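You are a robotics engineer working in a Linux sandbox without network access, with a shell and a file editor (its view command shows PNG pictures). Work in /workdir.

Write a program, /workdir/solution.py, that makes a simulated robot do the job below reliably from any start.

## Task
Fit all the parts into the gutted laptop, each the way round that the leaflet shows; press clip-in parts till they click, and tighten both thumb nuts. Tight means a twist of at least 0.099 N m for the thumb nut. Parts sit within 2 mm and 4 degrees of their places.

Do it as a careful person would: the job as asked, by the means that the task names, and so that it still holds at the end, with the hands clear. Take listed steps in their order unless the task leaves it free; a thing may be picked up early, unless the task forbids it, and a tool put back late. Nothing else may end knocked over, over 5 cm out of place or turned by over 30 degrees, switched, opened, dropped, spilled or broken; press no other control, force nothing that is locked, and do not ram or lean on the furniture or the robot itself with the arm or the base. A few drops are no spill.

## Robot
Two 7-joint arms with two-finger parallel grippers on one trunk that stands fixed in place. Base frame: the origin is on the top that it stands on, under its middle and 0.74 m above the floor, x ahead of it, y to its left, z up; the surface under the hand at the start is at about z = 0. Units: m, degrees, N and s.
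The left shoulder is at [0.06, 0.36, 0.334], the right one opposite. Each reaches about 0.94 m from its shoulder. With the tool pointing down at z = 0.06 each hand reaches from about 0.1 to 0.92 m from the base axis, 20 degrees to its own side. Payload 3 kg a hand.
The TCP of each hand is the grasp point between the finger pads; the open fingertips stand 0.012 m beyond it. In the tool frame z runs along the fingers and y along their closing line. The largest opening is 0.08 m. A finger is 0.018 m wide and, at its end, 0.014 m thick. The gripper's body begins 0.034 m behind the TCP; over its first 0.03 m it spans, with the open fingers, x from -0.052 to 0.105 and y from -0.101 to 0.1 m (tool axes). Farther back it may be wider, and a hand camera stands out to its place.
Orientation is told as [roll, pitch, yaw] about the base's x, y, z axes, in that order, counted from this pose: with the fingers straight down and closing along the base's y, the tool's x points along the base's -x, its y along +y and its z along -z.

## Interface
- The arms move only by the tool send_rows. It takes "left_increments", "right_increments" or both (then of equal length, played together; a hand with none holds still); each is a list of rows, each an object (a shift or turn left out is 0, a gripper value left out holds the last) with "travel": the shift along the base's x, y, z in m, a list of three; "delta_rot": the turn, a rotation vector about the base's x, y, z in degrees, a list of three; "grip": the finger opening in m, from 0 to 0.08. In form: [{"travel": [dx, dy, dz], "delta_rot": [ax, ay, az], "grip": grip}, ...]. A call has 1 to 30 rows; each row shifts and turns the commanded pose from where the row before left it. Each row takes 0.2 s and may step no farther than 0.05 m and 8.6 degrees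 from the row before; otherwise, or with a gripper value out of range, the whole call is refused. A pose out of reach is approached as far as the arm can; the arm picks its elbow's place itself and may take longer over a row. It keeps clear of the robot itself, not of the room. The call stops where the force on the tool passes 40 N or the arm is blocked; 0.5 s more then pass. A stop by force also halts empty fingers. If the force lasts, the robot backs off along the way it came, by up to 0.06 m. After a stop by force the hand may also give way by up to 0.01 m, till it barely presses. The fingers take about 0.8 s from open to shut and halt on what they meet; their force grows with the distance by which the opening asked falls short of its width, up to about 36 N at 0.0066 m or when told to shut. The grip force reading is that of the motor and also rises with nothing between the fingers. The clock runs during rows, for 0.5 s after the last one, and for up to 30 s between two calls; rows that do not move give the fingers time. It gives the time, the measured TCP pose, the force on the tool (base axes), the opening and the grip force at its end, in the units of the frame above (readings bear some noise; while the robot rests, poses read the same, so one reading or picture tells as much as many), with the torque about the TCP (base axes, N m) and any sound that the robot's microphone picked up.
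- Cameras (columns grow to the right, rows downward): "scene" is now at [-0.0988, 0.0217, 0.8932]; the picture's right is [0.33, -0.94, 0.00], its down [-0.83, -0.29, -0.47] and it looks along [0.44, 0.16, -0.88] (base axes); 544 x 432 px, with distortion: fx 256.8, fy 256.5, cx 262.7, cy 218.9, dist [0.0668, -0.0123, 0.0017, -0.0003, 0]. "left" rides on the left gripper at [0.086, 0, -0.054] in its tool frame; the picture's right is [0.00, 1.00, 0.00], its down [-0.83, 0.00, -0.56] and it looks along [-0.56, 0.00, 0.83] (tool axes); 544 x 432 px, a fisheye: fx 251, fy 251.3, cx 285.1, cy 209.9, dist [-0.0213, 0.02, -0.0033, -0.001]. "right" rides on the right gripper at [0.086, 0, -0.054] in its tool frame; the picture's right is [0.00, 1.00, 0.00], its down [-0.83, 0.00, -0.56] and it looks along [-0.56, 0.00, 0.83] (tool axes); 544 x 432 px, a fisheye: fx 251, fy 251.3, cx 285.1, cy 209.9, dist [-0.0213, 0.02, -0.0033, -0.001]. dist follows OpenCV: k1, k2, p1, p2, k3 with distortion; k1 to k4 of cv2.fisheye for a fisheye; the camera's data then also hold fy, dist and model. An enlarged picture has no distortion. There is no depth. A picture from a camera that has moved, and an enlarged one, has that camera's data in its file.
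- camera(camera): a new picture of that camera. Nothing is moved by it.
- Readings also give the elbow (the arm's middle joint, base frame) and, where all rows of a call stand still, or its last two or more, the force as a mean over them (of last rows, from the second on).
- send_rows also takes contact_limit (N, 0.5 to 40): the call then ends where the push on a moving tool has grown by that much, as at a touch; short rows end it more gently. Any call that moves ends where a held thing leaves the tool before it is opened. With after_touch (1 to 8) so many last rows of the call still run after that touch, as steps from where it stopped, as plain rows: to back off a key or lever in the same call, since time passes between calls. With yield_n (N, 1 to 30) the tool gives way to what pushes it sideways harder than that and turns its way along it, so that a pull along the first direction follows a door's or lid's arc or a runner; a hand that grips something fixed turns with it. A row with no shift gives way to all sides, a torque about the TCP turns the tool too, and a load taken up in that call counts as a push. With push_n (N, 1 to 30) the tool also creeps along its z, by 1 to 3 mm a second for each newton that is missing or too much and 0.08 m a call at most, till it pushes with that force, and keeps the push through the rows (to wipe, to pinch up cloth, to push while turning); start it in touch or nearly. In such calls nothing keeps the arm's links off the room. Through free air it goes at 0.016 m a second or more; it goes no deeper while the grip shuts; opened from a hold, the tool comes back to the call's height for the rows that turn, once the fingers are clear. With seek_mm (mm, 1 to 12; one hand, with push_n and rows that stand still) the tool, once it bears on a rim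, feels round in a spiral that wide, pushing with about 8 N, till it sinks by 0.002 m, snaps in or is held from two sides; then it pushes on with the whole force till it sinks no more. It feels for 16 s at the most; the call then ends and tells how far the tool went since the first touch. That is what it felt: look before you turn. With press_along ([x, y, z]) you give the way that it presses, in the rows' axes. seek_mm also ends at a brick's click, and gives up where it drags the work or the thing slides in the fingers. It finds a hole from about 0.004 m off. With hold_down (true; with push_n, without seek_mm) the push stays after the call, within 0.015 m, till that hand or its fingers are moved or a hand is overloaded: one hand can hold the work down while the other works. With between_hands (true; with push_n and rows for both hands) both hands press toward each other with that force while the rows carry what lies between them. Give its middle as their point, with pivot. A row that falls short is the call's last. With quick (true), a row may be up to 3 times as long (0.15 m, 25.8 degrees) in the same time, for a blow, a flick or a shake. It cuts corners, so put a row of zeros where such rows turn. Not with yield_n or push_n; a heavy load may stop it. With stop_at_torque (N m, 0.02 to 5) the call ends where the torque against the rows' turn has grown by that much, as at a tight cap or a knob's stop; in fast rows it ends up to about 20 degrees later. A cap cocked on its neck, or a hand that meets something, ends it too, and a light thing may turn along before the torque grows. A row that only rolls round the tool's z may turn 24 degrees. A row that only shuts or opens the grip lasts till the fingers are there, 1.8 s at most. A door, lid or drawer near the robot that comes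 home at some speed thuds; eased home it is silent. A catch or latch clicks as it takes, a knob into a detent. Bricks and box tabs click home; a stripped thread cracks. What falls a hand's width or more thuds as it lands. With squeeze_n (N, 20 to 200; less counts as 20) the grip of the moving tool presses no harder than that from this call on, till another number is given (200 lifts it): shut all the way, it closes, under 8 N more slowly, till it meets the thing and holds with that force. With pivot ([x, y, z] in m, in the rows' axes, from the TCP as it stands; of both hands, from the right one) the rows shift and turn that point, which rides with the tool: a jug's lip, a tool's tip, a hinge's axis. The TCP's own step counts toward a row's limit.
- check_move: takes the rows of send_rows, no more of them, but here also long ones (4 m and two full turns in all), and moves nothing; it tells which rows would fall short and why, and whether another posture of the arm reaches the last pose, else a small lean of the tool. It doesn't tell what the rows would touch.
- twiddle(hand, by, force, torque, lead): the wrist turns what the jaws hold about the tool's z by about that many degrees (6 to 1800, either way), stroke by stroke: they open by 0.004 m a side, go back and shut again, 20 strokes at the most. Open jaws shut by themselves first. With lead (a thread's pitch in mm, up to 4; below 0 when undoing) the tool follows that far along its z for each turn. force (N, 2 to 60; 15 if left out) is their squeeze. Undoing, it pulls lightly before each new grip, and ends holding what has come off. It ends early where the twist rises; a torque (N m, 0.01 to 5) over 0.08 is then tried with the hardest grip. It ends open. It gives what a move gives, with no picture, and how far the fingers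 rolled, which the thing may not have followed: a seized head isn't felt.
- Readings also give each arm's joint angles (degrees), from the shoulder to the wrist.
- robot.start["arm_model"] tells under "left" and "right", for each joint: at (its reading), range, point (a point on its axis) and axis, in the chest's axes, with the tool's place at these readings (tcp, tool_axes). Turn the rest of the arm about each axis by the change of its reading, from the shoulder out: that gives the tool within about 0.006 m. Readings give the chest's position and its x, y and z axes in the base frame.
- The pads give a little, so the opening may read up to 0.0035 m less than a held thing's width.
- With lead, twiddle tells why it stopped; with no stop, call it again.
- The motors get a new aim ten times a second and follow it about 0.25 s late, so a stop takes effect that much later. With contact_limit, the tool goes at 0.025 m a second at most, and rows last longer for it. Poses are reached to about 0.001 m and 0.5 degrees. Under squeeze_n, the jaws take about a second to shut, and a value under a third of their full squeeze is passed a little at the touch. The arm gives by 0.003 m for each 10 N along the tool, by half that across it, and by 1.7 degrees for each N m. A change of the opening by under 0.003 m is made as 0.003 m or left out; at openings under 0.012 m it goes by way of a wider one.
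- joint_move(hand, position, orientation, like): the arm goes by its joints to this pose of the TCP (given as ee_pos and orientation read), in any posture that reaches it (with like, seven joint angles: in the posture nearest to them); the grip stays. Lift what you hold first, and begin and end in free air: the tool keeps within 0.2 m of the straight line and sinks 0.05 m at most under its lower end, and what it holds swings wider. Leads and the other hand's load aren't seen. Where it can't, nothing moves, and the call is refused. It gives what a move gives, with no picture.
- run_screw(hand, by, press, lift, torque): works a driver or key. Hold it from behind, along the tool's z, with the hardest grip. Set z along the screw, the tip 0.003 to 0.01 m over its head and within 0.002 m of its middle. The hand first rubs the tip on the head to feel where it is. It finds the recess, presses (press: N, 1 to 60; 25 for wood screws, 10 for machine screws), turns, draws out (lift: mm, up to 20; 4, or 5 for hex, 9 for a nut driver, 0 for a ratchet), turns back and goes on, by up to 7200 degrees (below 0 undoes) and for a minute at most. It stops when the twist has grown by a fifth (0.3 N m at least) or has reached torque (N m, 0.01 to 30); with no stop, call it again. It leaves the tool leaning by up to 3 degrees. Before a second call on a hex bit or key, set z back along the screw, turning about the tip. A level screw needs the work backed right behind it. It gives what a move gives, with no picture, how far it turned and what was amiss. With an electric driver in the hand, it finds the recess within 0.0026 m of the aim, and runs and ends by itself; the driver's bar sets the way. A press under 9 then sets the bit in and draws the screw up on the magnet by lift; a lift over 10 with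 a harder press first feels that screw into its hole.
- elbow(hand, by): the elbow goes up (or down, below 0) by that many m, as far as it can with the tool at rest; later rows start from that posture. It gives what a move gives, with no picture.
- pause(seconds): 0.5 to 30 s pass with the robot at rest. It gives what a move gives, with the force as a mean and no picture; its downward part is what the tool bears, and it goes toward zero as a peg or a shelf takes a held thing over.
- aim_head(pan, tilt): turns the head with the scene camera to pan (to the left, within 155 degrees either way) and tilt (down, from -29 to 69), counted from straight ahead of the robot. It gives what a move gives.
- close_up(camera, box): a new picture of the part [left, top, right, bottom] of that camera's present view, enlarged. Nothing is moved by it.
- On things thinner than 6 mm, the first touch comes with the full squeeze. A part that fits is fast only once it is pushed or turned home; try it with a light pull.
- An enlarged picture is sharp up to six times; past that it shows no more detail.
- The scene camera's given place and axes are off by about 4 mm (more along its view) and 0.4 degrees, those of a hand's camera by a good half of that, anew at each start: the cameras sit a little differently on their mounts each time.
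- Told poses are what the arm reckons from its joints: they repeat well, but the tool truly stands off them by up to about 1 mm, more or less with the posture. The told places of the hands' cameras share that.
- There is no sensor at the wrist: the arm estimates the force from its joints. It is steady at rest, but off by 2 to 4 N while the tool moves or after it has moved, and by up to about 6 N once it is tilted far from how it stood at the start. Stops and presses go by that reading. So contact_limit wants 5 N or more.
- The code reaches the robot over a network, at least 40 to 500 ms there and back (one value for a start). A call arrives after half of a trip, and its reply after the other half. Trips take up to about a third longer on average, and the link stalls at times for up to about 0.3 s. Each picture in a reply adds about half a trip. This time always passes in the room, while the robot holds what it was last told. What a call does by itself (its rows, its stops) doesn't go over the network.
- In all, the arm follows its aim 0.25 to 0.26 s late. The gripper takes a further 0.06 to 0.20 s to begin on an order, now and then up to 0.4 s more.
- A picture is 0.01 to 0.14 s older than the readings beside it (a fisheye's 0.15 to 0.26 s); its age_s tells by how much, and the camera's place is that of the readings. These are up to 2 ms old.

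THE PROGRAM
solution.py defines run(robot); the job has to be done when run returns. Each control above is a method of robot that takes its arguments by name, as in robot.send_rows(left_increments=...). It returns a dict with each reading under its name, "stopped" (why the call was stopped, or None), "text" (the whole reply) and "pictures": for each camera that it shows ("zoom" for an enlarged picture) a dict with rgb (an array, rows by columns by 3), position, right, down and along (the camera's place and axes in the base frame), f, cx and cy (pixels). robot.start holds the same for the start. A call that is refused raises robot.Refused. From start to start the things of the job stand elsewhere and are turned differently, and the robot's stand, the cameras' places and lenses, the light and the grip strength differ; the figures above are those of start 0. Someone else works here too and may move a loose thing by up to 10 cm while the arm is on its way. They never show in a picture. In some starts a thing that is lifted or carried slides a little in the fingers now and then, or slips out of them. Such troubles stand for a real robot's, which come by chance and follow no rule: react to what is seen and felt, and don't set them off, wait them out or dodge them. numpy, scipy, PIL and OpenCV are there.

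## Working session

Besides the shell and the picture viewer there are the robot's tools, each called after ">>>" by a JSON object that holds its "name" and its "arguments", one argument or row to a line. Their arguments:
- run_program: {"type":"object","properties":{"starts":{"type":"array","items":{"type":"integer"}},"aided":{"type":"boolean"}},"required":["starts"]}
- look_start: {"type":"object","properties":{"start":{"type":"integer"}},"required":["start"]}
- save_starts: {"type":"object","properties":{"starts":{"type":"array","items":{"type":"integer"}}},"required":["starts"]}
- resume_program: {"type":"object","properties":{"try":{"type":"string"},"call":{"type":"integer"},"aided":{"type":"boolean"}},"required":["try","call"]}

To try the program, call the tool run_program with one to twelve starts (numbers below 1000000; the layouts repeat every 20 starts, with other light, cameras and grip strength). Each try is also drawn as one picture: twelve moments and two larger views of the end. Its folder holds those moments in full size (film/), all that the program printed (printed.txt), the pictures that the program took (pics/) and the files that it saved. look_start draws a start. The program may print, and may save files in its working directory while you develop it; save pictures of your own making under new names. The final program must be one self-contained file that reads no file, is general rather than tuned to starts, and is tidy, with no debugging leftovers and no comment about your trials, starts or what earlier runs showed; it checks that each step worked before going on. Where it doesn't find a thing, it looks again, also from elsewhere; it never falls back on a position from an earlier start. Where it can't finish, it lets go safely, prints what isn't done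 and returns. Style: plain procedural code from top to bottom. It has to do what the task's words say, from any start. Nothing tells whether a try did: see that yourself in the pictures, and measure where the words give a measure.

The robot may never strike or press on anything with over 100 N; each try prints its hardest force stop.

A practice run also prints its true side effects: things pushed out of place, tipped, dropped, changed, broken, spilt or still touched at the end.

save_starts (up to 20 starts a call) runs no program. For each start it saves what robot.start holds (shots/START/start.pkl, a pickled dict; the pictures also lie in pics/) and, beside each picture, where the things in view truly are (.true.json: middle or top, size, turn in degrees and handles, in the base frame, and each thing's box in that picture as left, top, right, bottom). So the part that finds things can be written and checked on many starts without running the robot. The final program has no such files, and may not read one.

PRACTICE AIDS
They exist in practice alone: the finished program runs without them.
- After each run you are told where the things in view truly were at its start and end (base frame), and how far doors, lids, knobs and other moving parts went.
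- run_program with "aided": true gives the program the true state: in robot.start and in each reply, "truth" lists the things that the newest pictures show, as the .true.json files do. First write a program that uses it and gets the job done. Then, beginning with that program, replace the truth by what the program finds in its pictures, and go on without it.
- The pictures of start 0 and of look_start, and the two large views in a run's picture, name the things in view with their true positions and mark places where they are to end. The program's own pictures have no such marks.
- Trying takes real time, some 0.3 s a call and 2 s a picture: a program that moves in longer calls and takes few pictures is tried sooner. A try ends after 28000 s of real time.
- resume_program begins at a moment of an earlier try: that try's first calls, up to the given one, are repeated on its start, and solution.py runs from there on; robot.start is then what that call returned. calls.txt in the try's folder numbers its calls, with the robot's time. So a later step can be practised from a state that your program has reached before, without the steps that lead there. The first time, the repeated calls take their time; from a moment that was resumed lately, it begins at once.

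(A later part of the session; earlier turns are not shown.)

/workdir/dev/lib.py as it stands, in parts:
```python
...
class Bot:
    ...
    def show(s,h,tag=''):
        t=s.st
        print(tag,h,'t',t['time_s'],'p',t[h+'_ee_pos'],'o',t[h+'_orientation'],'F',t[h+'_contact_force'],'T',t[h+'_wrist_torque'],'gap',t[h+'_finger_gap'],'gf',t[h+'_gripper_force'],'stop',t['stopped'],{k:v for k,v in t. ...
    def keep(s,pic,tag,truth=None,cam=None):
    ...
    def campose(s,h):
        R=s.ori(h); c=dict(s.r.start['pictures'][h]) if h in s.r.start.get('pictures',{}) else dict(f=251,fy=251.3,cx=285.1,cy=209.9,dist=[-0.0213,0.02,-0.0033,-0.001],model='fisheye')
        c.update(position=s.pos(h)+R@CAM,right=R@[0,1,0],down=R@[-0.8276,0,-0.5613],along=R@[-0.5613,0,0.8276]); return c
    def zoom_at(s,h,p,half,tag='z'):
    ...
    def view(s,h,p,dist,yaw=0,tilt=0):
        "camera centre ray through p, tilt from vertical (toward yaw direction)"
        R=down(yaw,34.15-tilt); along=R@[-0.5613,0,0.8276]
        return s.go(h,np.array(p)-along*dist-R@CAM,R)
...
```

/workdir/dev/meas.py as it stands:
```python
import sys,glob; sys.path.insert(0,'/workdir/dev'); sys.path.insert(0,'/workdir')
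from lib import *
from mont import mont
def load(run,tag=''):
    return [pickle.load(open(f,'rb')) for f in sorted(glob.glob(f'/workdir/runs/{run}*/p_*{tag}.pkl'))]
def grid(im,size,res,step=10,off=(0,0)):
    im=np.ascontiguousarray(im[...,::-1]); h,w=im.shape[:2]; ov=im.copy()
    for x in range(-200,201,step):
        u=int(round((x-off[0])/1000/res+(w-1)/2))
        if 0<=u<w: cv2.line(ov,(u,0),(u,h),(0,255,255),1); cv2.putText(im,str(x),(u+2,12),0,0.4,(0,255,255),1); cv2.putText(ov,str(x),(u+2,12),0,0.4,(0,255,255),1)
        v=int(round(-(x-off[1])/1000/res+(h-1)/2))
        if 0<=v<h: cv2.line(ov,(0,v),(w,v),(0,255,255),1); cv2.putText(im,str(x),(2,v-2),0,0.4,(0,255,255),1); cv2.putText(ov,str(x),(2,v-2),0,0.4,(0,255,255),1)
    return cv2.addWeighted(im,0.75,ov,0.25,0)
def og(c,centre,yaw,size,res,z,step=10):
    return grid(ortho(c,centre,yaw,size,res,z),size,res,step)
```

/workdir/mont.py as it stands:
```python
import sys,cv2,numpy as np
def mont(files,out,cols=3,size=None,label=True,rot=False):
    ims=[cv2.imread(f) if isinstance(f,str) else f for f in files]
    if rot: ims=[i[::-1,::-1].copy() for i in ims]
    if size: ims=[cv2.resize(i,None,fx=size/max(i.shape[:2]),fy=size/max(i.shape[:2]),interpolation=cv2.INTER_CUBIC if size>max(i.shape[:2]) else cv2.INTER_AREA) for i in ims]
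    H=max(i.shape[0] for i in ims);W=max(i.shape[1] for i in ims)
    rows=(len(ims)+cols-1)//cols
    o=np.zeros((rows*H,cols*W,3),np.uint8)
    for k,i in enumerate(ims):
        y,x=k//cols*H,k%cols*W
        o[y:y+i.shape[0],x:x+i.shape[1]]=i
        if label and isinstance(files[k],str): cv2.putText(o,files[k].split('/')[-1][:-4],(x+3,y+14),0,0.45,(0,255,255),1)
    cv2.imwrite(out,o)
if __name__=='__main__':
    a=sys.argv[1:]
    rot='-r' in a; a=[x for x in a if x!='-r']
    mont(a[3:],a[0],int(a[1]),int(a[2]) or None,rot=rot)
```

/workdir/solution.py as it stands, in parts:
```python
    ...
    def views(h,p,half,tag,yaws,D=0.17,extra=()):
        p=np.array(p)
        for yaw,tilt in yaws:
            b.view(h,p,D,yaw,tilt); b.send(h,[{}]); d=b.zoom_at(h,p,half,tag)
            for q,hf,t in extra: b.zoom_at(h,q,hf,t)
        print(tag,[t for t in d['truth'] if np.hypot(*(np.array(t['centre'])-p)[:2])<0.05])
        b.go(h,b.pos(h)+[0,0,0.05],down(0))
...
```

View /workdir/pics/a.png

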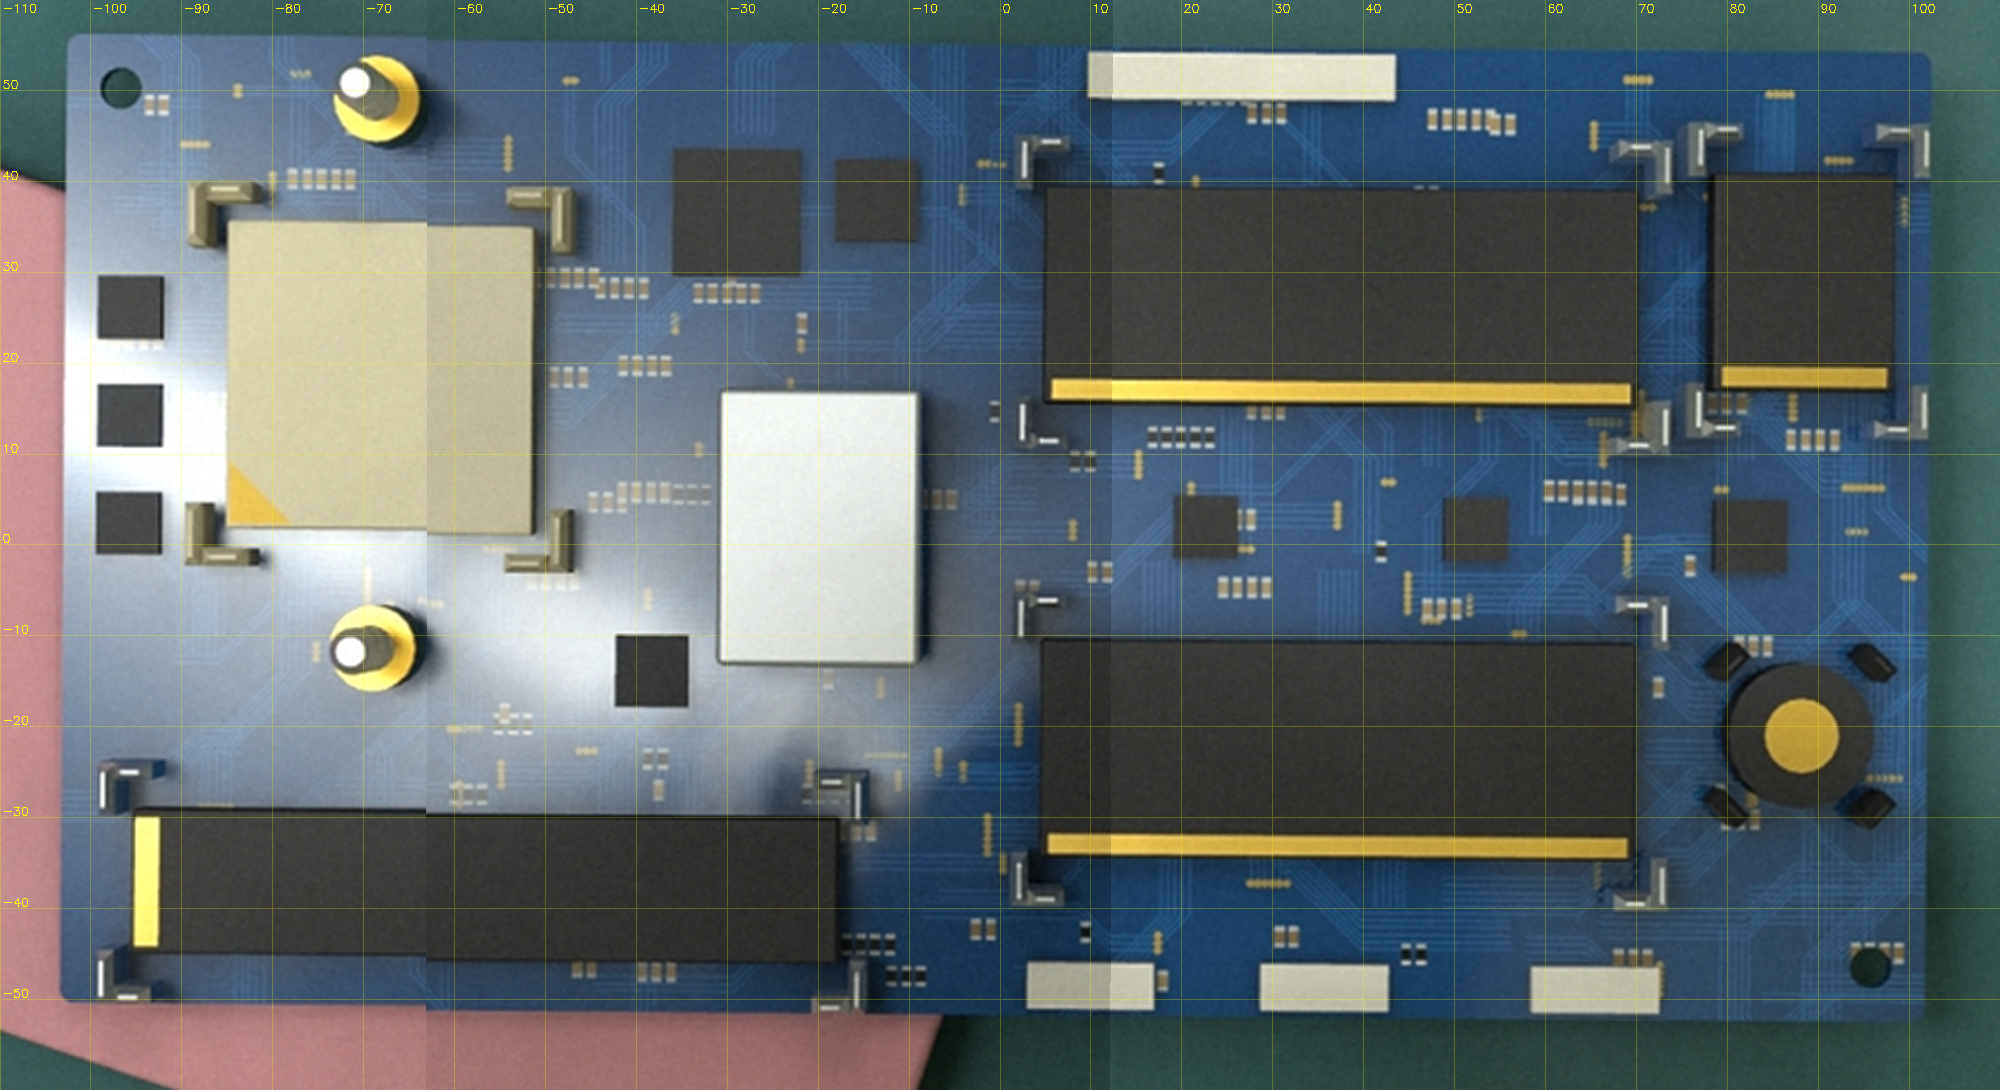

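View /workdir/pics/b.png

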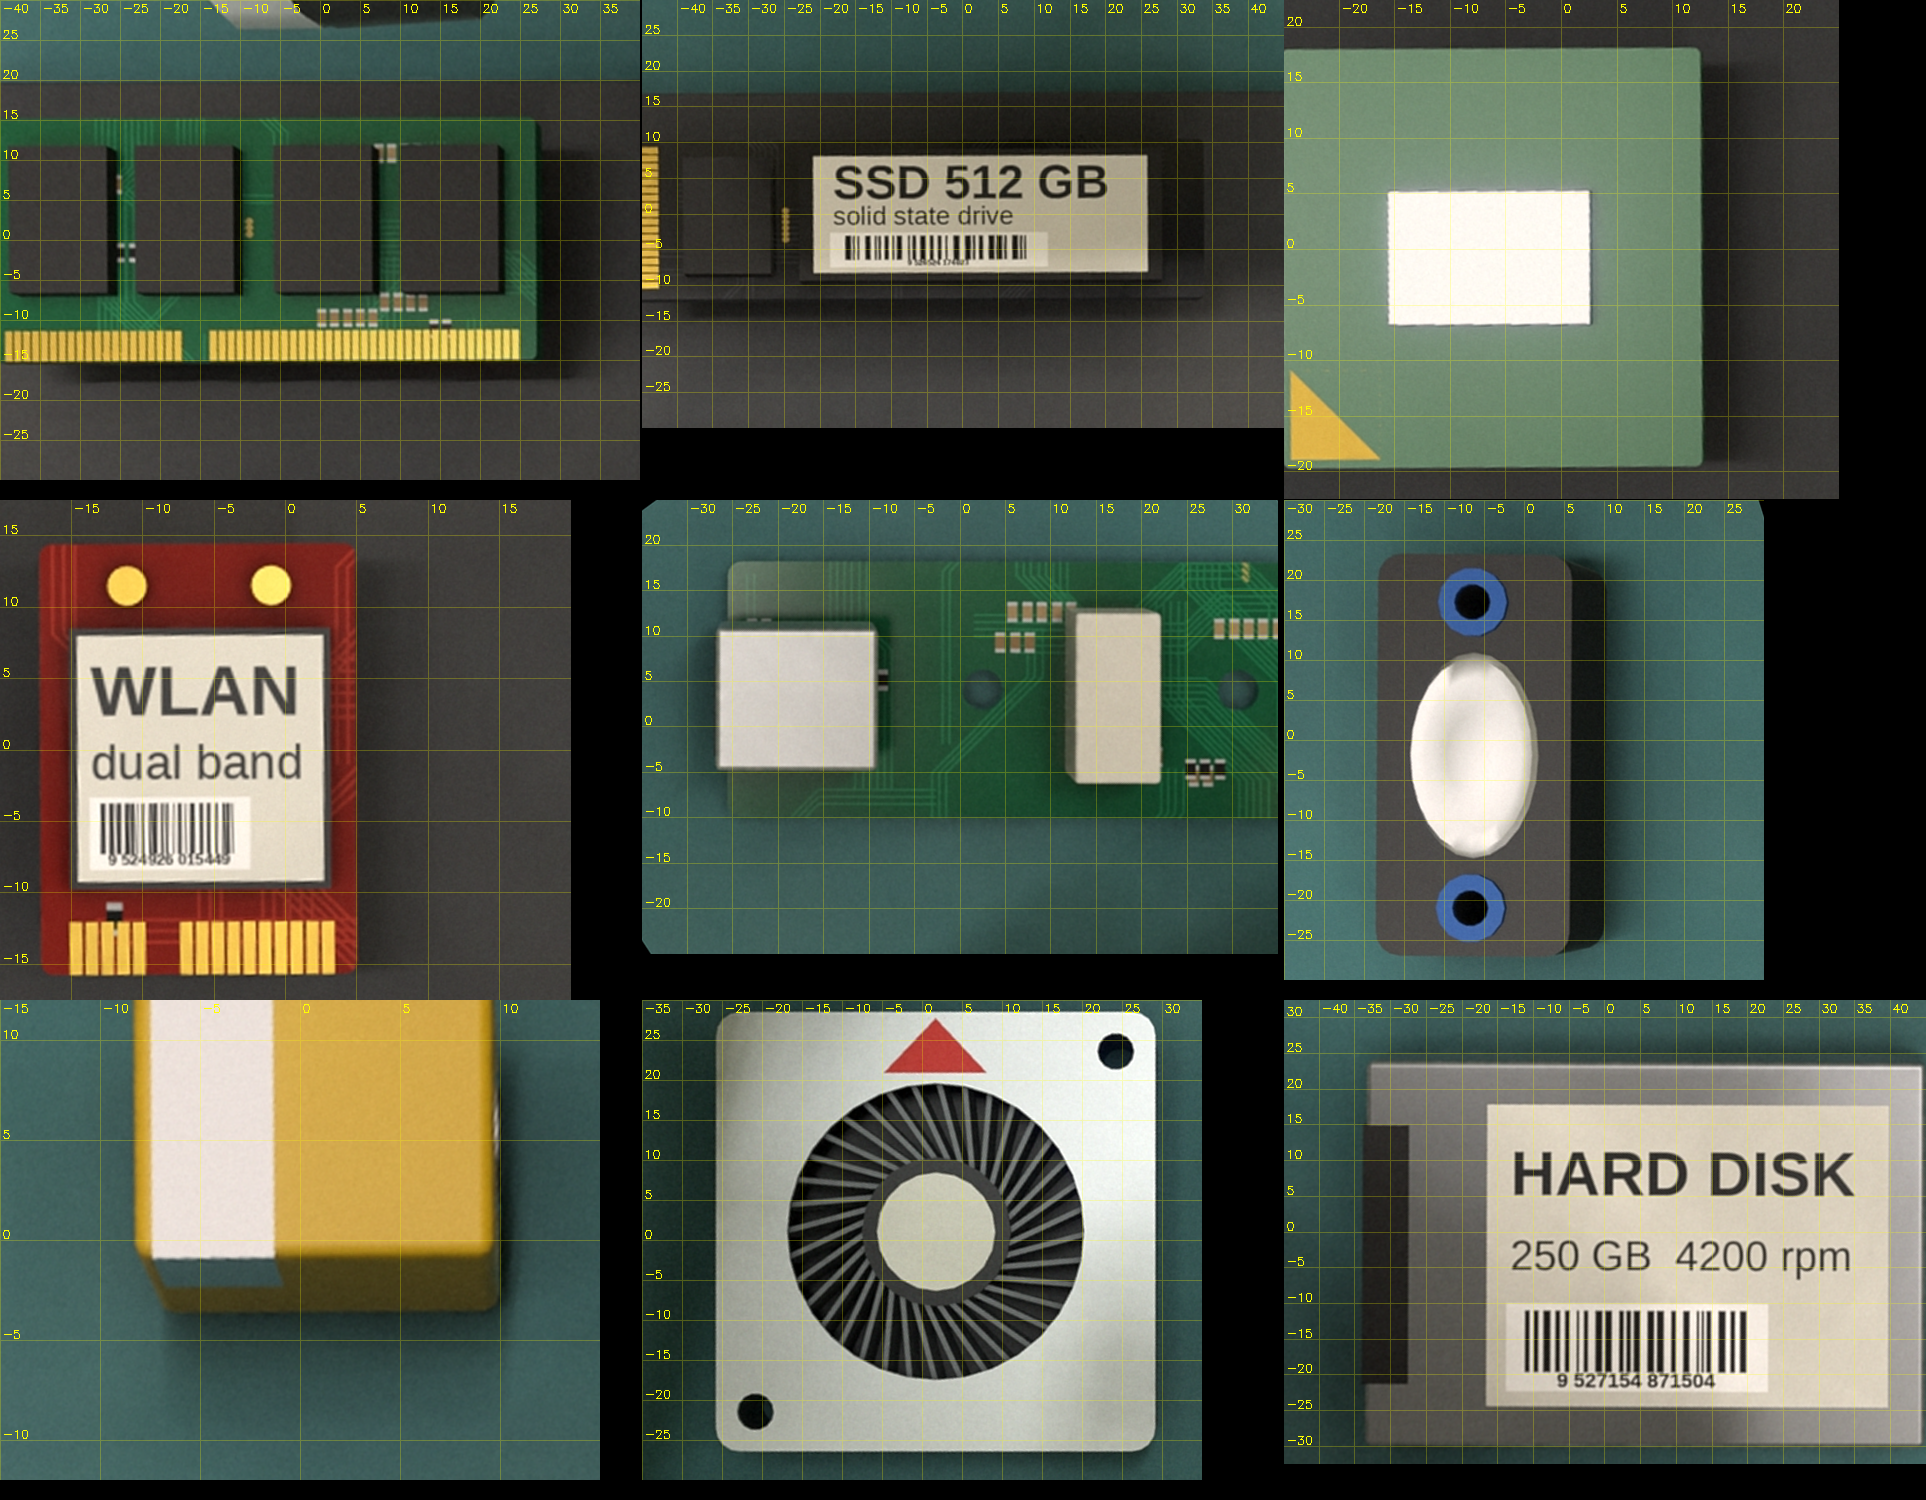

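```bash
cd /workdir; cat > dev/core.py <<'EOF'
import cv2
import numpy as np
from scipy.spatial.transform import Rotation

MM = 0.001

def frame(position=(0, 0, 0), axes=None):
    pose = np.eye(4)
    pose[:3, 3] = position
    if axes is not None:
        pose[:3, :3] = axes
    return pose

def turn(x=0.0, y=0.0, z=0.0):
    return Rotation.from_euler("xyz", [x, y, z], degrees=True).as_matrix()

def flat(x, y, z, yaw=0.0):
    return frame((x, y, z), turn(z=yaw))

def nudge(step):
    return frame(step[:3], Rotation.from_rotvec(step[3:]).as_matrix())

def difference(pose):
    return np.r_[pose[:3, 3], Rotation.from_matrix(pose[:3, :3]).as_rotvec()]

def carry(pose, points):
    return np.asarray(points) @ pose[:3, :3].T + pose[:3, 3]

inv = np.linalg.inv

def yaw_of(pose):
    return np.degrees(np.arctan2(pose[1, 0], pose[0, 0]))

def shape(points, low, high, colour, sharp=True):
    return {"rim": np.array(points, float) * MM, "low": low * MM, "high": high * MM, "colour": colour, "sharp": sharp}

def block(x, y, wide, deep, low, high, colour, corner=0.0, sharp=True):
    points = []
    for k, (sx, sy) in enumerate(((1, 1), (-1, 1), (-1, -1), (1, -1))):
        for a in np.radians(90 * k + (np.linspace(0, 90, 4) if corner else np.array([45]))):
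            points.append((x + sx * (wide / 2 - corner) + corner * np.cos(a), y + sy * (deep / 2 - corner) + corner * np.sin(a)))
    return shape(points, low, high, colour, sharp)

def disc(x, y, wide, low, high, colour, deep=None, sharp=True):
    a = np.linspace(0, 2 * np.pi, 20, endpoint=False)
    return shape(np.c_[x + wide / 2 * np.cos(a), y + (deep or wide) / 2 * np.sin(a)], low, high, colour, sharp)

def project(view, points):
    q = carry(inv(view["pose"]), points)
    return view["f"] * q[..., :2] / np.maximum(q[..., 2:], 0.01) + view["centre"]

def paint(model, to_pixels, size, ground):
    """Colour and height of the model in each pixel, drawn slice by slice from the bottom up."""
    colour = np.full((size[1], size[0], 3), ground, np.uint8)
    height = np.full((size[1], size[0]), -1.0, np.float32)
    slices = []
    for k, s in enumerate(model):
        levels = np.linspace(s["low"], s["high"], int(np.ceil((s["high"] - s["low"]) / (0.3 * MM))) + 1)
        rims = to_pixels(np.dstack([np.repeat(s["rim"][None], len(levels), 0), np.repeat(levels[:, None], len(s["rim"]), 1)]))
        rims = np.clip(rims * 16, -2 ** 20, 2 ** 20).astype(np.int32)
        slices += [(z, k, rim, s["colour"] if z == levels[-1] else [0.55 * c for c in s["colour"]]) for z, rim in zip(levels, rims)]
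    for z, _, rim, tone in sorted(slices, key=lambda s: s[:2]):
        cv2.fillPoly(colour, [rim], tone, cv2.LINE_8, 4)
        cv2.fillPoly(height, [rim], float(z), cv2.LINE_8, 4)
    return colour, height

def edge_points(model, spacing, ref=None):
    """Points on the upper and lower rims, the way each rim runs there, and whether it is a lower rim."""
    out = []
    for k, s in enumerate(model):
        if not s["sharp"]:
            continue
        r = (ref or model)[k]
        side = np.roll(s["rim"], -1, 0) - s["rim"]
        length = np.linalg.norm(np.roll(r["rim"], -1, 0) - r["rim"], axis=1)
        ends = np.cumsum(length)
        count = max(12, int(ends[-1] / spacing))
        along = (np.arange(count) + 0.5) * ends[-1] / count
        i = np.searchsorted(ends, along)
        xy = s["rim"][i] + side[i] * (1 - (ends[i] - along) / length[i])[:, None]
        way = side[i] / np.linalg.norm(side[i], axis=1)[:, None]
        for lower, z in enumerate([s["high"]] + [s["low"]] * int(r["high"] - r["low"] > 0.7 * MM)):
            out.append(np.c_[xy, np.full(count, z), way, np.zeros(count), np.full(count, lower), np.full(count, k)])
    return np.vstack(out)

def sample(image, uv, how=cv2.INTER_LINEAR):
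    uv = np.asarray(uv, np.float32).reshape(len(uv), -1, 2)
    return cv2.remap(image, uv[..., 0], uv[..., 1], how, borderMode=cv2.BORDER_REPLICATE)

def visible_edges(model, edges, pose, view):
    rows, cols = view["rgb"].shape[:2]
    colour, height = paint(model, lambda p: project(view, carry(pose, p)), (cols, rows), (70, 120, 118))
    points, way, lower = edges[:, :3], edges[:, 3:6], edges[:, 6] > 0
    uv = project(view, carry(pose, points))
    run = project(view, carry(pose, points + 0.1 * MM * way)) - uv
    normal = run[:, ::-1] * (1, -1) / (np.linalg.norm(run, axis=1)[:, None] + 1e-9)
    eye = carry(inv(pose), view["pose"][:3, 3]) - points
    facing = way[:, 1] * eye[:, 0] - way[:, 0] * eye[:, 1] > 0.05 * eye[:, 2]
    sides = uv[:, None] + normal[:, None] * np.array([-2.0, 2.0])[:, None]
    seen = (uv > 4).all(1) & (uv < (cols - 5, rows - 5)).all(1) & (facing | ~lower)
    seen &= carry(inv(view["pose"]) @ pose, points)[:, 2] > 0.03
    seen &= sample(height, sides, cv2.INTER_NEAREST).min(1) < points[:, 2] + 0.25 * MM
    seen &= sample(view["hidden"], uv, cv2.INTER_NEAREST)[:, 0] == 0
    tones = sample(colour, sides, cv2.INTER_NEAREST).astype(float)
    step = tones[:, 1] - tones[:, 0]
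    seen &= np.abs(step).sum(1) > 8
    scale = view["f"] / np.linalg.norm(eye, axis=1)
    return np.flatnonzero(seen), uv[seen], normal[seen], step[seen], scale[seen]

def find_edges(view, uv, normal, step, reach):
    """How far along its normal each edge lies in the picture, and how clear it is."""
    reach = np.maximum(reach, 2.0)
    span = int(np.ceil(reach.max())) + 2
    offsets = np.arange(-span, span + 1.0)
    line = uv[:, None] + normal[:, None] * offsets[:, None]
    beside = normal[:, None, ::-1] * (1, -1)
    profile = sum(sample(view["smooth"], line + k * beside) for k in (-2, 0, 2)) / 3
    slope = np.gradient(profile, axis=1)
    size = np.linalg.norm(slope, axis=2)
    agree = np.einsum("nsc,nc->ns", slope, step / np.linalg.norm(step, axis=1)[:, None]) / (size + 1e-6)
    peak = (size >= np.roll(size, 1, 1)) & (size > np.roll(size, -1, 1)) & (np.abs(offsets) <= reach[:, None])
    score = peak * size / (size + 6) * (1.5 + agree) * np.exp(-0.7 * (offsets / reach[:, None]) ** 2)
    n, best = np.arange(len(uv)), np.clip(score.argmax(1), 1, 2 * span - 1)
    a, b, c = size[n, best - 1], size[n, best], size[n, best + 1]
    shift = offsets[best] + np.clip(0.5 * (a - c) / np.minimum(a - 2 * b + c, -1e-6), -0.5, 0.5)
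    return shift, (score[n, best] > 0) * b ** 2 / (b ** 2 + 16) * np.where(agree[n, best] > 0, 1, 0.3)
EOF
cat > dev/bundle.py <<'EOF'
import sys; sys.path.insert(0,'/workdir/dev')
from core import *
from meas import load, mont, rot
import copy
CAM0=frame((0.086,0,-0.054),np.array([[0,1,0],[-0.8276,0,-0.5613],[-0.5613,0,0.8276]]).T)
def mkview(p,he=np.eye(4)):
    A=Rotation.from_matrix(np.array([p['right'],p['down'],p['along']]).T).as_matrix()
    told=frame(p['position'],A)
    v=dict(told=told,pose=told@he,f=p['f'],centre=np.array([p['cx'],p['cy']]),rgb=p['rgb'],cam=p['cam'],tag=p['tag'])
    v['smooth']=cv2.GaussianBlur(p['rgb'].astype(np.float32),(0,0),0.8)
    v['hidden']=np.zeros(p['rgb'].shape[:2],np.uint8)
    h=p['cam']; 
    if h!='scene':
        g=p['state'][h+'_finger_gap']/2; v['gap']=2*g; v['state']=p['state']
        cv=dict(v,pose=CAM0@he)
        for s in (1,-1):
            pts=[(x,s*(g+y),z) for x in (-0.014,0.014) for y,z in ((-0.003,0.015),(0.02,0.015),(-0.003,-0.05),(0.04,-0.05))]
            cv2.fillConvexPoly(v['hidden'],cv2.convexHull(np.clip(project(cv,np.array(pts)),-9999,9999).astype(np.int32)),1)
    return v
def overlay(model,pose,v,spacing=0.7e-3,scale=1):
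    e=edge_points(model,spacing); i,uv,n,st,sc=visible_edges(model,e,pose,v)
    im=cv2.resize(np.ascontiguousarray(v['rgb'][...,::-1]),None,fx=scale,fy=scale,interpolation=cv2.INTER_CUBIC)
    for p in uv: cv2.circle(im,tuple((((p+0.5)*scale-0.5)*16).astype(int)),8,(255,0,255),-1,cv2.LINE_AA,4)
    return im
def bundle(objs,views,he,par,reaches=(3,2,1.2,0.8,0.5,0.35,0.3,0.3),spacing=1e-3,he_sig=(3e-3,0.01),stop_sig=(3e-4,1.5e-3),verbose=True,fixpar=2,psig=1.0):
    """objs: list of dict(fn, pose, sig, tags); he: dict cam->4x4; par: dict of free sizes"""
    stops={}
    for v in views: v['stop']=stops.setdefault((v['cam'],)+tuple(np.round(v['told'][:3,3]/0.003)),len(stops))
    cams=sorted(he); names=list(par); no,ns=len(objs),len(stops)
    x=np.zeros(6*no+6*len(cams)+6*ns+len(names)); P0=np.array([par[k] for k in names],float)
    oc,os_,op=6*no,6*no+6*len(cams),6*no+6*len(cams)+6*ns
    sig=np.concatenate([o['sig'] for o in objs]+[[he_sig[0]]*3+[he_sig[1]]*3]*len(cams)+[[stop_sig[0]]*3+[stop_sig[1]]*3]*ns+[[psig]*len(names)])
    def state(x):
        pr=dict(zip(names,P0+x[op:]))
        poses=[o['pose']@nudge(x[6*k:6*k+6]) for k,o in enumerate(objs)]
        hes={c:he[c]@nudge(x[oc+6*k:oc+6*k+6]) for k,c in enumerate(cams)}
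        st=[nudge(x[os_+6*k:os_+6*k+6]) for k in range(ns)]
        C=frame((0,0,0.12))
        return pr,poses,hes,[v['told']@C@st[v['stop']]@inv(C)@hes[v['cam']] for v in views]
    for it,reach in enumerate(reaches):
        pr,poses,hes,vp=state(x); refs=[o['fn'](pr) for o in objs]; obs=[]
        for j,v in enumerate(views):
            v['pose']=vp[j]
            for k,o in enumerate(objs):
                if not any(t in v['tag'] for t in o['tags']): continue
                e=edge_points(refs[k],o.get('spacing',spacing)); i,uv,n,st,sc=visible_edges(refs[k],e,poses[k],v)
                if len(i)<5: continue
                sh,w=find_edges(v,uv,n,st,reach*1e-3*sc)
                obs.append((j,k,i,uv+n*sh[:,None],n,w,sc))
        cache={}
        def res(x):
            pr,poses,hes,vp=state(x); key=x[op:].tobytes()
            if key not in cache: cache[key]=[edge_points(o['fn'](pr),o.get('spacing',spacing),refs[k])[:,:3] for k,o in enumerate(objs)]
            E=cache[key]
            return np.concatenate([((project(dict(views[j],pose=vp[j]),carry(poses[k],E[k][i]))-t)*n).sum(1)/sc*1e3 for j,k,i,t,n,w,sc in obs])
        r0=res(x); W=np.concatenate([o[5] for o in obs]); free=np.arange(len(x) if it>=fixpar else op)
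        J=np.stack([(res(x+np.eye(len(x))[a]*(1e-6 if a<op else 1e-3))-r0)/(1e-6 if a<op else 1e-3) for a in free],1)
        d=np.zeros(len(free))
        for _ in range(8):
            r=r0+J@d; w=W/(1+(r/(0.25*reach))**2)**2/0.3**2
            H=J.T@(J*w[:,None])+np.diag(sig[free]**-2.)
            d=-np.linalg.solve(H,J.T@(w*r0)+x[free]/sig[free]**2)
        x[free]+=d; r=r0+J@d
        if verbose: print('reach',reach,'n',len(r),'med |r| mm',round(np.median(np.abs(r[W>0.3])),3),'inl',round(np.mean((np.abs(r)<0.15)&(W>0.3)),2))
    pr,poses,hes,vp=state(x)
    for v,p in zip(views,vp): v['pose']=p
    for o,p in zip(objs,poses): o['pose']=p
    he.update(hes); par.update(pr)
    if verbose:
        for o in objs: d=difference(o['pose']); print(o['tags'],np.round(d[:3]*1e3,2),np.round(Rotation.from_matrix(o['pose'][:3,:3]).as_euler('xyz',degrees=True),2))
        for c in cams: d=difference(he[c]); print('he',c,np.round(d[:3]*1e3,2),np.round(np.degrees(d[3:]),2))
        S=x[os_:op].reshape(-1,6); print('stop rms',np.round(S[:,:3].std(0)*1e3,2),np.round(np.degrees(S[:,3:].std(0)),3))
        print({k:round(float(v),2) for k,v in par.items()})
    return x[os_:op].reshape(-1,6)
EOF
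cat > dev/cal_lap.py <<'EOF'
from bundle import *
GREY=(95,95,100);BRASS=(200,150,40);WHITE=(215,215,210);DARK=(40,40,42);STEEL=(170,170,170)
par=dict(fl=3,sx0=-65,sx1=131,sy0=-14,sy1=82,sd=8,sz=6,mx=33,my=34,pz=14,px0=-140,px1=-112,py=-6,pd=7.4,psz=6,ppz=13,fx0=-144,fy0=31.5,fx1=-99,fy1=76.5,fz=12,kx=148,ky0=-52,ky1=-90,kz=12,td=2,bx=162,by=107,by2=106,bz=14,bd=3.4,hx=58,hy=106,hw=37.6,hd=9.6,hz=11,wz=18,wt=2.4,wx=168.8,wy=113.8)
def lap(p):
    g=type('P',(),p); m=[block(0,0,335.2,225.2,0,g.fl,GREY,sharp=False)]
    for x,y in ((g.sx0,g.sy0),(g.sx0,g.sy1),(g.sx1,g.sy0),(g.sx1,g.sy1),(g.mx,g.my)): m.append(disc(x,y,g.sd,g.sz,g.sz,BRASS))
    for x in (g.px0,g.px1): m.append(disc(x,g.py,g.pd,g.psz,g.psz,BRASS))
    for x,y,z in [(g.sx0,g.sy1,g.pz),(g.sx1,g.sy0,g.pz),(g.px0,g.py,g.ppz),(g.px1,g.py,g.ppz),(g.fx0,g.fy0,g.fz),(g.fx1,g.fy1,g.fz)]+[(s*g.kx,y,g.kz) for s in (1,-1) for y in (g.ky0,g.ky1)]:
        m+=[disc(x,y,3.6,6,z-2,GREY,sharp=False),disc(x,y,g.td,z,z,WHITE)]
    for x,y in [(s*g.bx,t*g.by) for s in (1,-1) for t in (1,-1)]+[(0,g.by2),(0,-g.by2)]:
        m+=[disc(x,y,6,3,g.bz-0.1,DARK,sharp=False),disc(x,y,g.bd,g.bz,g.bz,BRASS)]
    for s in (1,-1): m+=[block(s*g.hx,g.hy,40,12,3,g.hz-1.2,STEEL,sharp=False),block(s*g.hx,g.hy,g.hw,g.hd,g.hz,g.hz,WHITE)]
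    for x,y,w,d in ((0,-g.wy,332,g.wt),(-g.wx,-66,g.wt,88),(-g.wx,60,g.wt,98),(g.wx,-24,g.wt,172),(g.wx,98,g.wt,26),(0,g.wy,56,g.wt),(-126.5,g.wy,79,g.wt),(126.5,g.wy,79,g.wt)):
        m+=[block(x,y,w,d,0,g.wz-0.1,GREY,sharp=False),block(x,y,w,d,g.wz,g.wz,WHITE)]
    return m
if __name__=='__main__':
    V=[mkview(p) for p in load('010','_lap')]
    he={'left':np.eye(4),'right':np.eye(4)}
    o=dict(fn=lap,pose=flat(0.346,0.073,0,-92),sig=[1e-3,1e-3,1e-5,1e-5,1e-5,0.01],tags=['lap'])
    S=bundle([o],V,he,par,reaches=(6,5,4,3,2.5,2,1.5,1.2,0.8,0.5,0.35,0.3),fixpar=3,psig=3)
    print(np.round(S*[1e3,1e3,1e3,57.3,57.3,57.3],2))
    mont([overlay(lap(par),o['pose'],v) for v in V[::3]][:12],'/workdir/pics/a.png',4,500)
    import pickle; pickle.dump((par,he,o['pose'],[v['pose'] for v in V]),open('lap.pkl','wb'))
EOF
cd dev; time python3 cal_lap.py
```

```text
reach 6 n 9598 med |r| mm 0.26 inl 0.32
reach 5 n 9596 med |r| mm 0.194 inl 0.36
reach 4 n 9649 med |r| mm 0.184 inl 0.37
reach 3 n 9652 med |r| mm 0.091 inl 0.59
reach 2.5 n 9390 med |r| mm 0.085 inl 0.65
reach 2 n 9322 med |r| mm 0.083 inl 0.68
reach 1.5 n 9295 med |r| mm 0.072 inl 0.71
reach 1.2 n 9216 med |r| mm 0.066 inl 0.73
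reach 0.8 n 9200 med |r| mm 0.059 inl 0.72
reach 0.5 n 9186 med |r| mm 0.043 inl 0.67
reach 0.35 n 9157 med |r| mm 0.035 inl 0.65
reach 0.3 n 9193 med |r| mm 0.031 inl 0.63
['lap'] [345.89  73.73   0.  ] [ -0.    -0.   -91.45]
he left [-0.07  0.03  2.01] [-0.43  0.02  0.13]
he right [ 0.38 -2.07  5.88] [ 0.16 -0.06  0.1 ]
stop rms [0.33 0.31 0.52] [0.059 0.03  0.02 ]
{'fl': 3.0, 'sx0': -65.1, 'sx1': 130.25, 'sy0': -13.05, 'sy1': 83.74, 'sd': 4.68, 'sz': 5.78, 'mx': 34.06, 'my': 33.42, 'pz': 13.48, 'px0': -138.61, 'px1': -110.79, 'py': -5.8, 'pd': 7.19, 'psz': 10.32, 'ppz': 15.23, 'fx0': -144.01, 'fy0': 31.0, 'fx1': -98.89, 'fy1': 76.17, 'fz': 13.95, 'kx': 146.55, 'ky0': -50.56, 'ky1': -88.27, 'kz': 14.74, 'td': 1.76, 'bx': 160.46, 'by': 105.23, 'by2': 105.29, 'bz': 14.6, 'bd': 3.17, 'hx': 56.4, 'hy': 104.24, 'hw': 39.22, 'hd': 11.22, 'hz': 14.53, 'wz': 15.91, 'wt': 2.55, 'wx': 166.91, 'wy': 112.62}
[[-0.72  0.54 -0.98 -0.13 -0.07 -0.02]
 [ 0.04  0.01 -0.02 -0.01  0.01 -0.01]
 [ 0.64  0.28  1.17  0.    0.05 -0.02]
 [-0.03 -0.29  0.07  0.05 -0.    0.04]
 [ 0.09 -0.56 -0.19  0.09  0.01  0.01]
 [-0.13  0.27 -0.15 -0.02 -0.01  0.  ]
 [-0.06 -0.21 -0.05  0.05 -0.01  0.01]
 [ 0.06  0.   -0.01 -0.02  0.02  0.01]
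 [ 0.13 -0.05  0.24 -0.02 -0.   -0.02]]
real	0m8.982s
user	0m10.534s
sys	0m0.191s
```

View /workdir/pics/a.png

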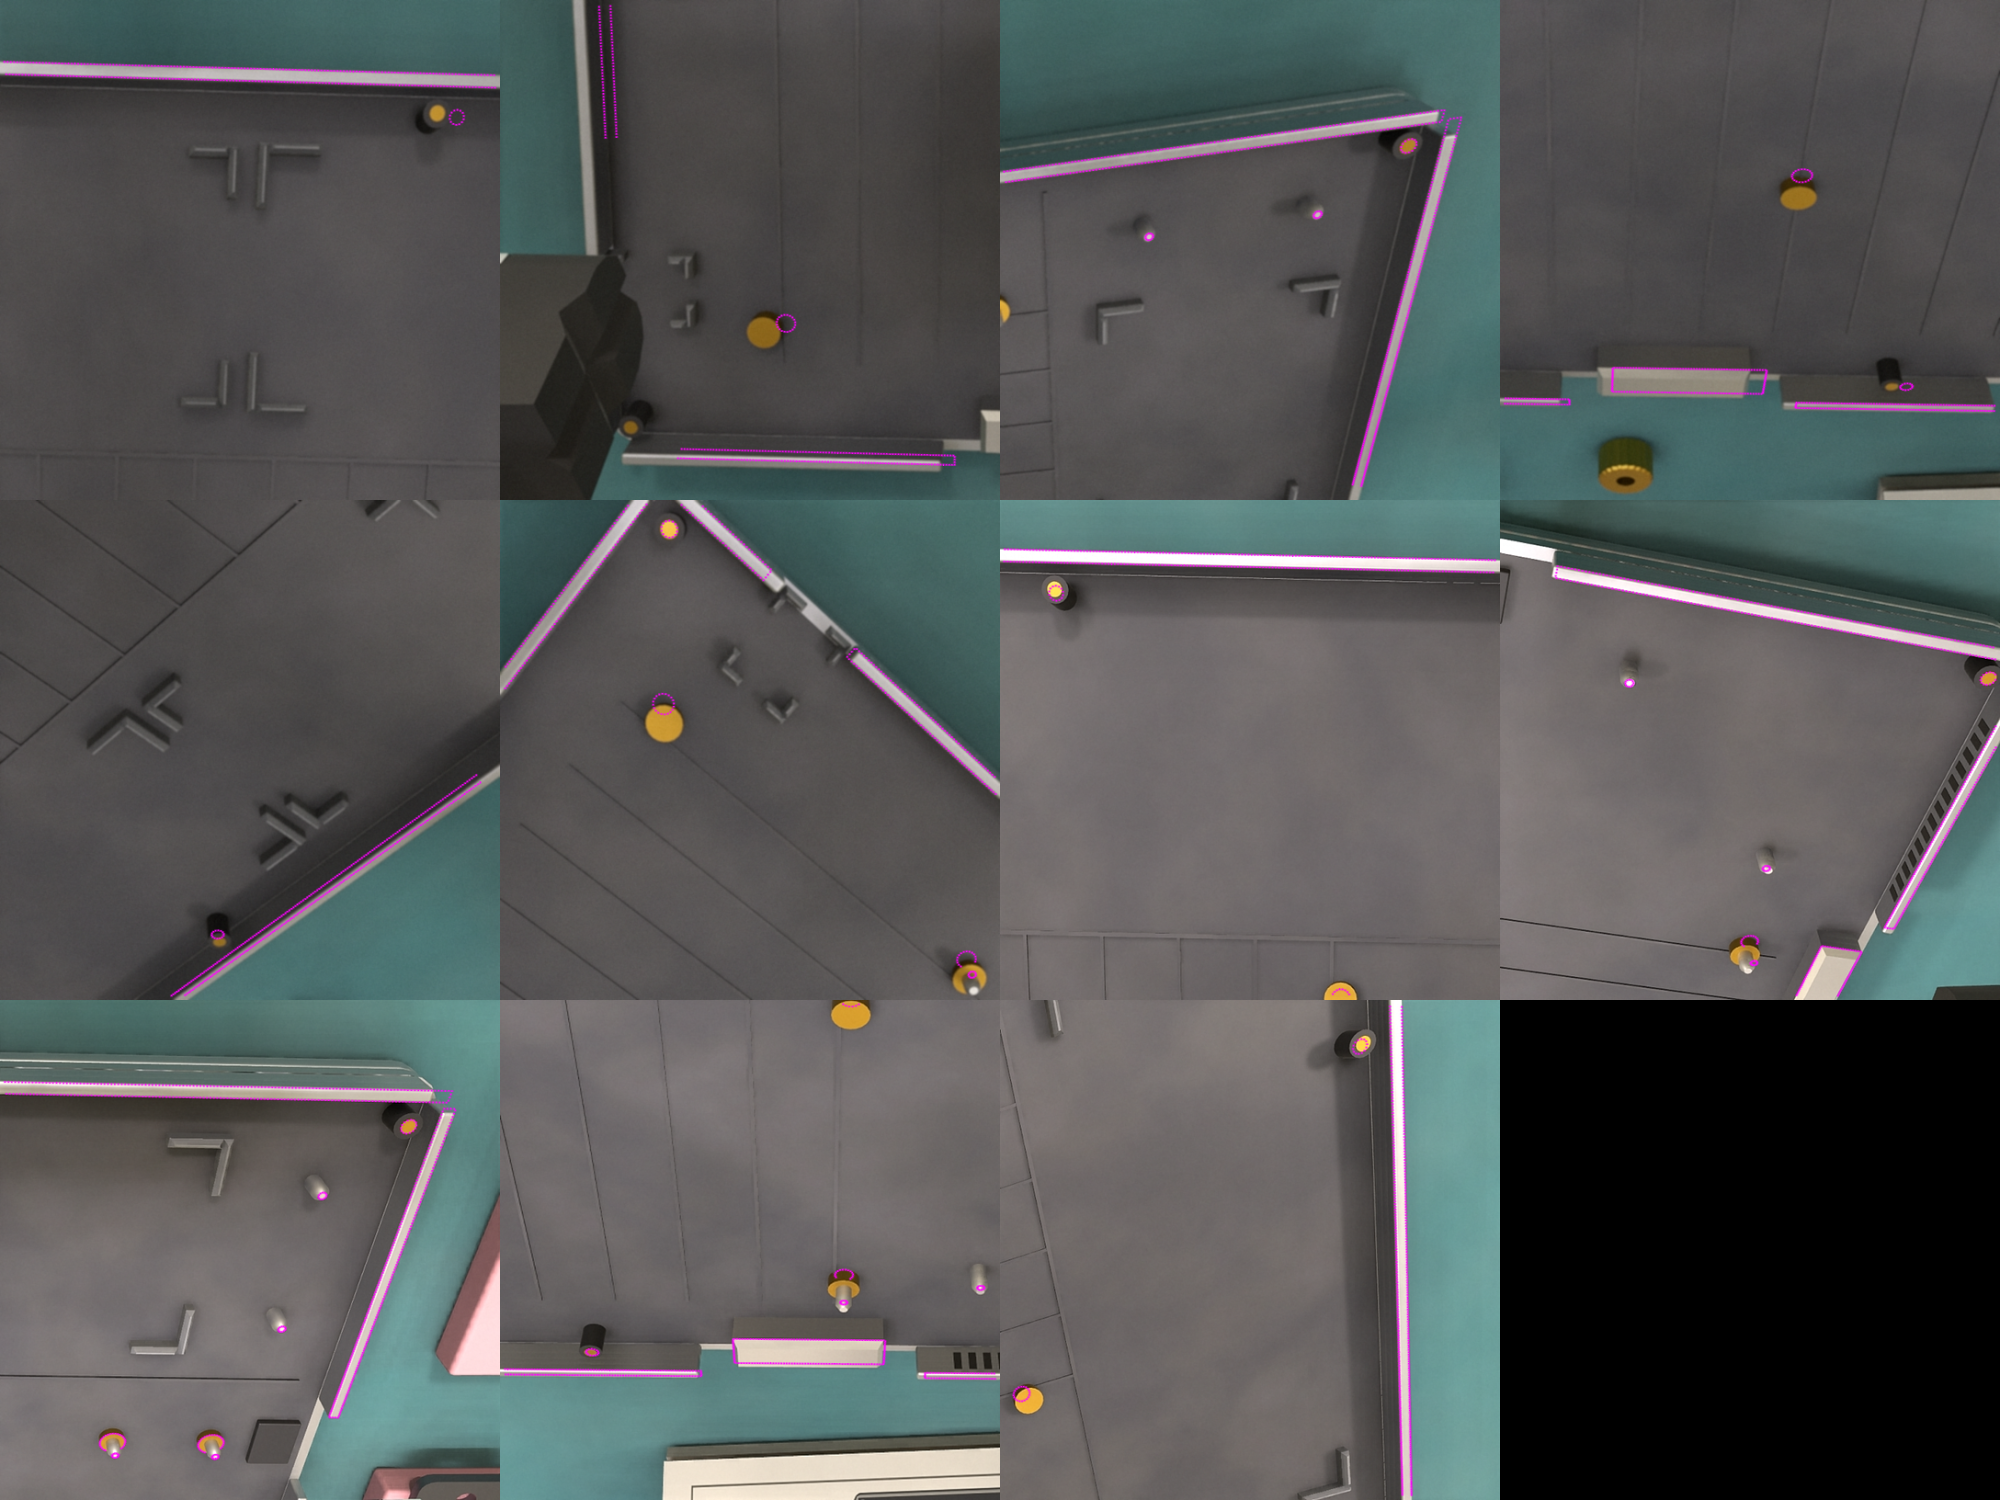

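```bash
cd /workdir/dev; cat > cal_pts.py <<'EOF'
from bundle import *
from scipy.optimize import least_squares
V=[mkview(p) for p in load('010','_lap')]
pts=np.array([(-65,-14,10),(131,82,10),(33,34,10),(-65,82,10),(131,-14,10),(-140,-6,10),(-112,-6,10)]+[(s*161,t*106,16) for s in (1,-1) for t in (1,-1)]+[(0,106,16),(0,-106,16)],float)*1e-3
L=flat(0.346,0.073,0,-92); obs=[]
for j,v in enumerate(V):
    hsv=cv2.cvtColor(v['rgb'],cv2.COLOR_RGB2HSV); m=((hsv[...,0]>12)&(hsv[...,0]<35)&(hsv[...,1]>90)&(hsv[...,2]>105)).astype(np.uint8)
    cs,_=cv2.findContours(m,cv2.RETR_EXTERNAL,cv2.CHAIN_APPROX_NONE); uv=project(v,carry(L,pts))
    for c in cs:
        if cv2.contourArea(c)<30: continue
        c=cv2.convexHull(c); M=cv2.moments(c); p=np.array([M['m10'],M['m01']])/M['m00']
        if c.min()<2 or c.max()>540: continue
        d=np.linalg.norm(uv-p,axis=1)
        if d.min()<50: obs.append((j,d.argmin(),p))
stops={}
for v in V: v['stop']=stops.setdefault((v['cam'],)+tuple(np.round(v['told'][:3,3]/0.003)),len(stops))
def un(x): return pts+x[:39].reshape(-1,3),{'left':nudge(x[39:45]),'right':nudge(x[45:51])}
def res(x):
    P,he=un(x)
    return np.r_[np.concatenate([project(dict(V[j],pose=V[j]['told']@he[V[j]['cam']]),carry(L,P[k]))-p for j,k,p in obs]),x/np.r_[[0.02]*39,[.004]*3,[.02]*3,[.004]*3,[.02]*3]]
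s=least_squares(res,np.zeros(51),loss='soft_l1',x_scale=1e-3)
P,he=un(s.x); print(np.round(P*1e3,2)); print(len(obs),np.median(np.abs(s.fun[:2*len(obs)])))
for c in he: d=difference(he[c]); print(c,np.round(d[:3]*1e3,2),np.round(np.degrees(d[3:]),2))
import pickle; pickle.dump(he,open('he12.pkl','wb'))
EOF
python3 cal_pts.py
```

```text
[[-6.5760e+01 -1.5060e+01  1.2670e+01]
 [ 1.3003e+02  8.1010e+01  1.2300e+01]
 [ 3.2030e+01  3.3040e+01  1.2470e+01]
 [-6.6160e+01  8.0930e+01  1.2300e+01]
 [ 1.3013e+02 -1.5040e+01  1.2720e+01]
 [-1.3995e+02 -5.8700e+00  1.0120e+01]
 [-1.1177e+02 -5.7600e+00  1.0080e+01]
 [ 1.6204e+02  1.0524e+02  1.5390e+01]
 [ 1.6213e+02 -1.0687e+02  1.6550e+01]
 [-1.6208e+02  1.0465e+02  1.5610e+01]
 [-1.6155e+02 -1.0716e+02  1.5720e+01]
 [ 8.0000e-02  1.0514e+02  1.5360e+01]
 [ 2.7000e-01 -1.0774e+02  1.6190e+01]]
52 0.3420144636228102
left [ 0.84  0.48 -0.73] [-0.34 -0.18  0.49]
right [ 4.04 -2.73  3.16] [ 0.3  -0.28  0.58]
```

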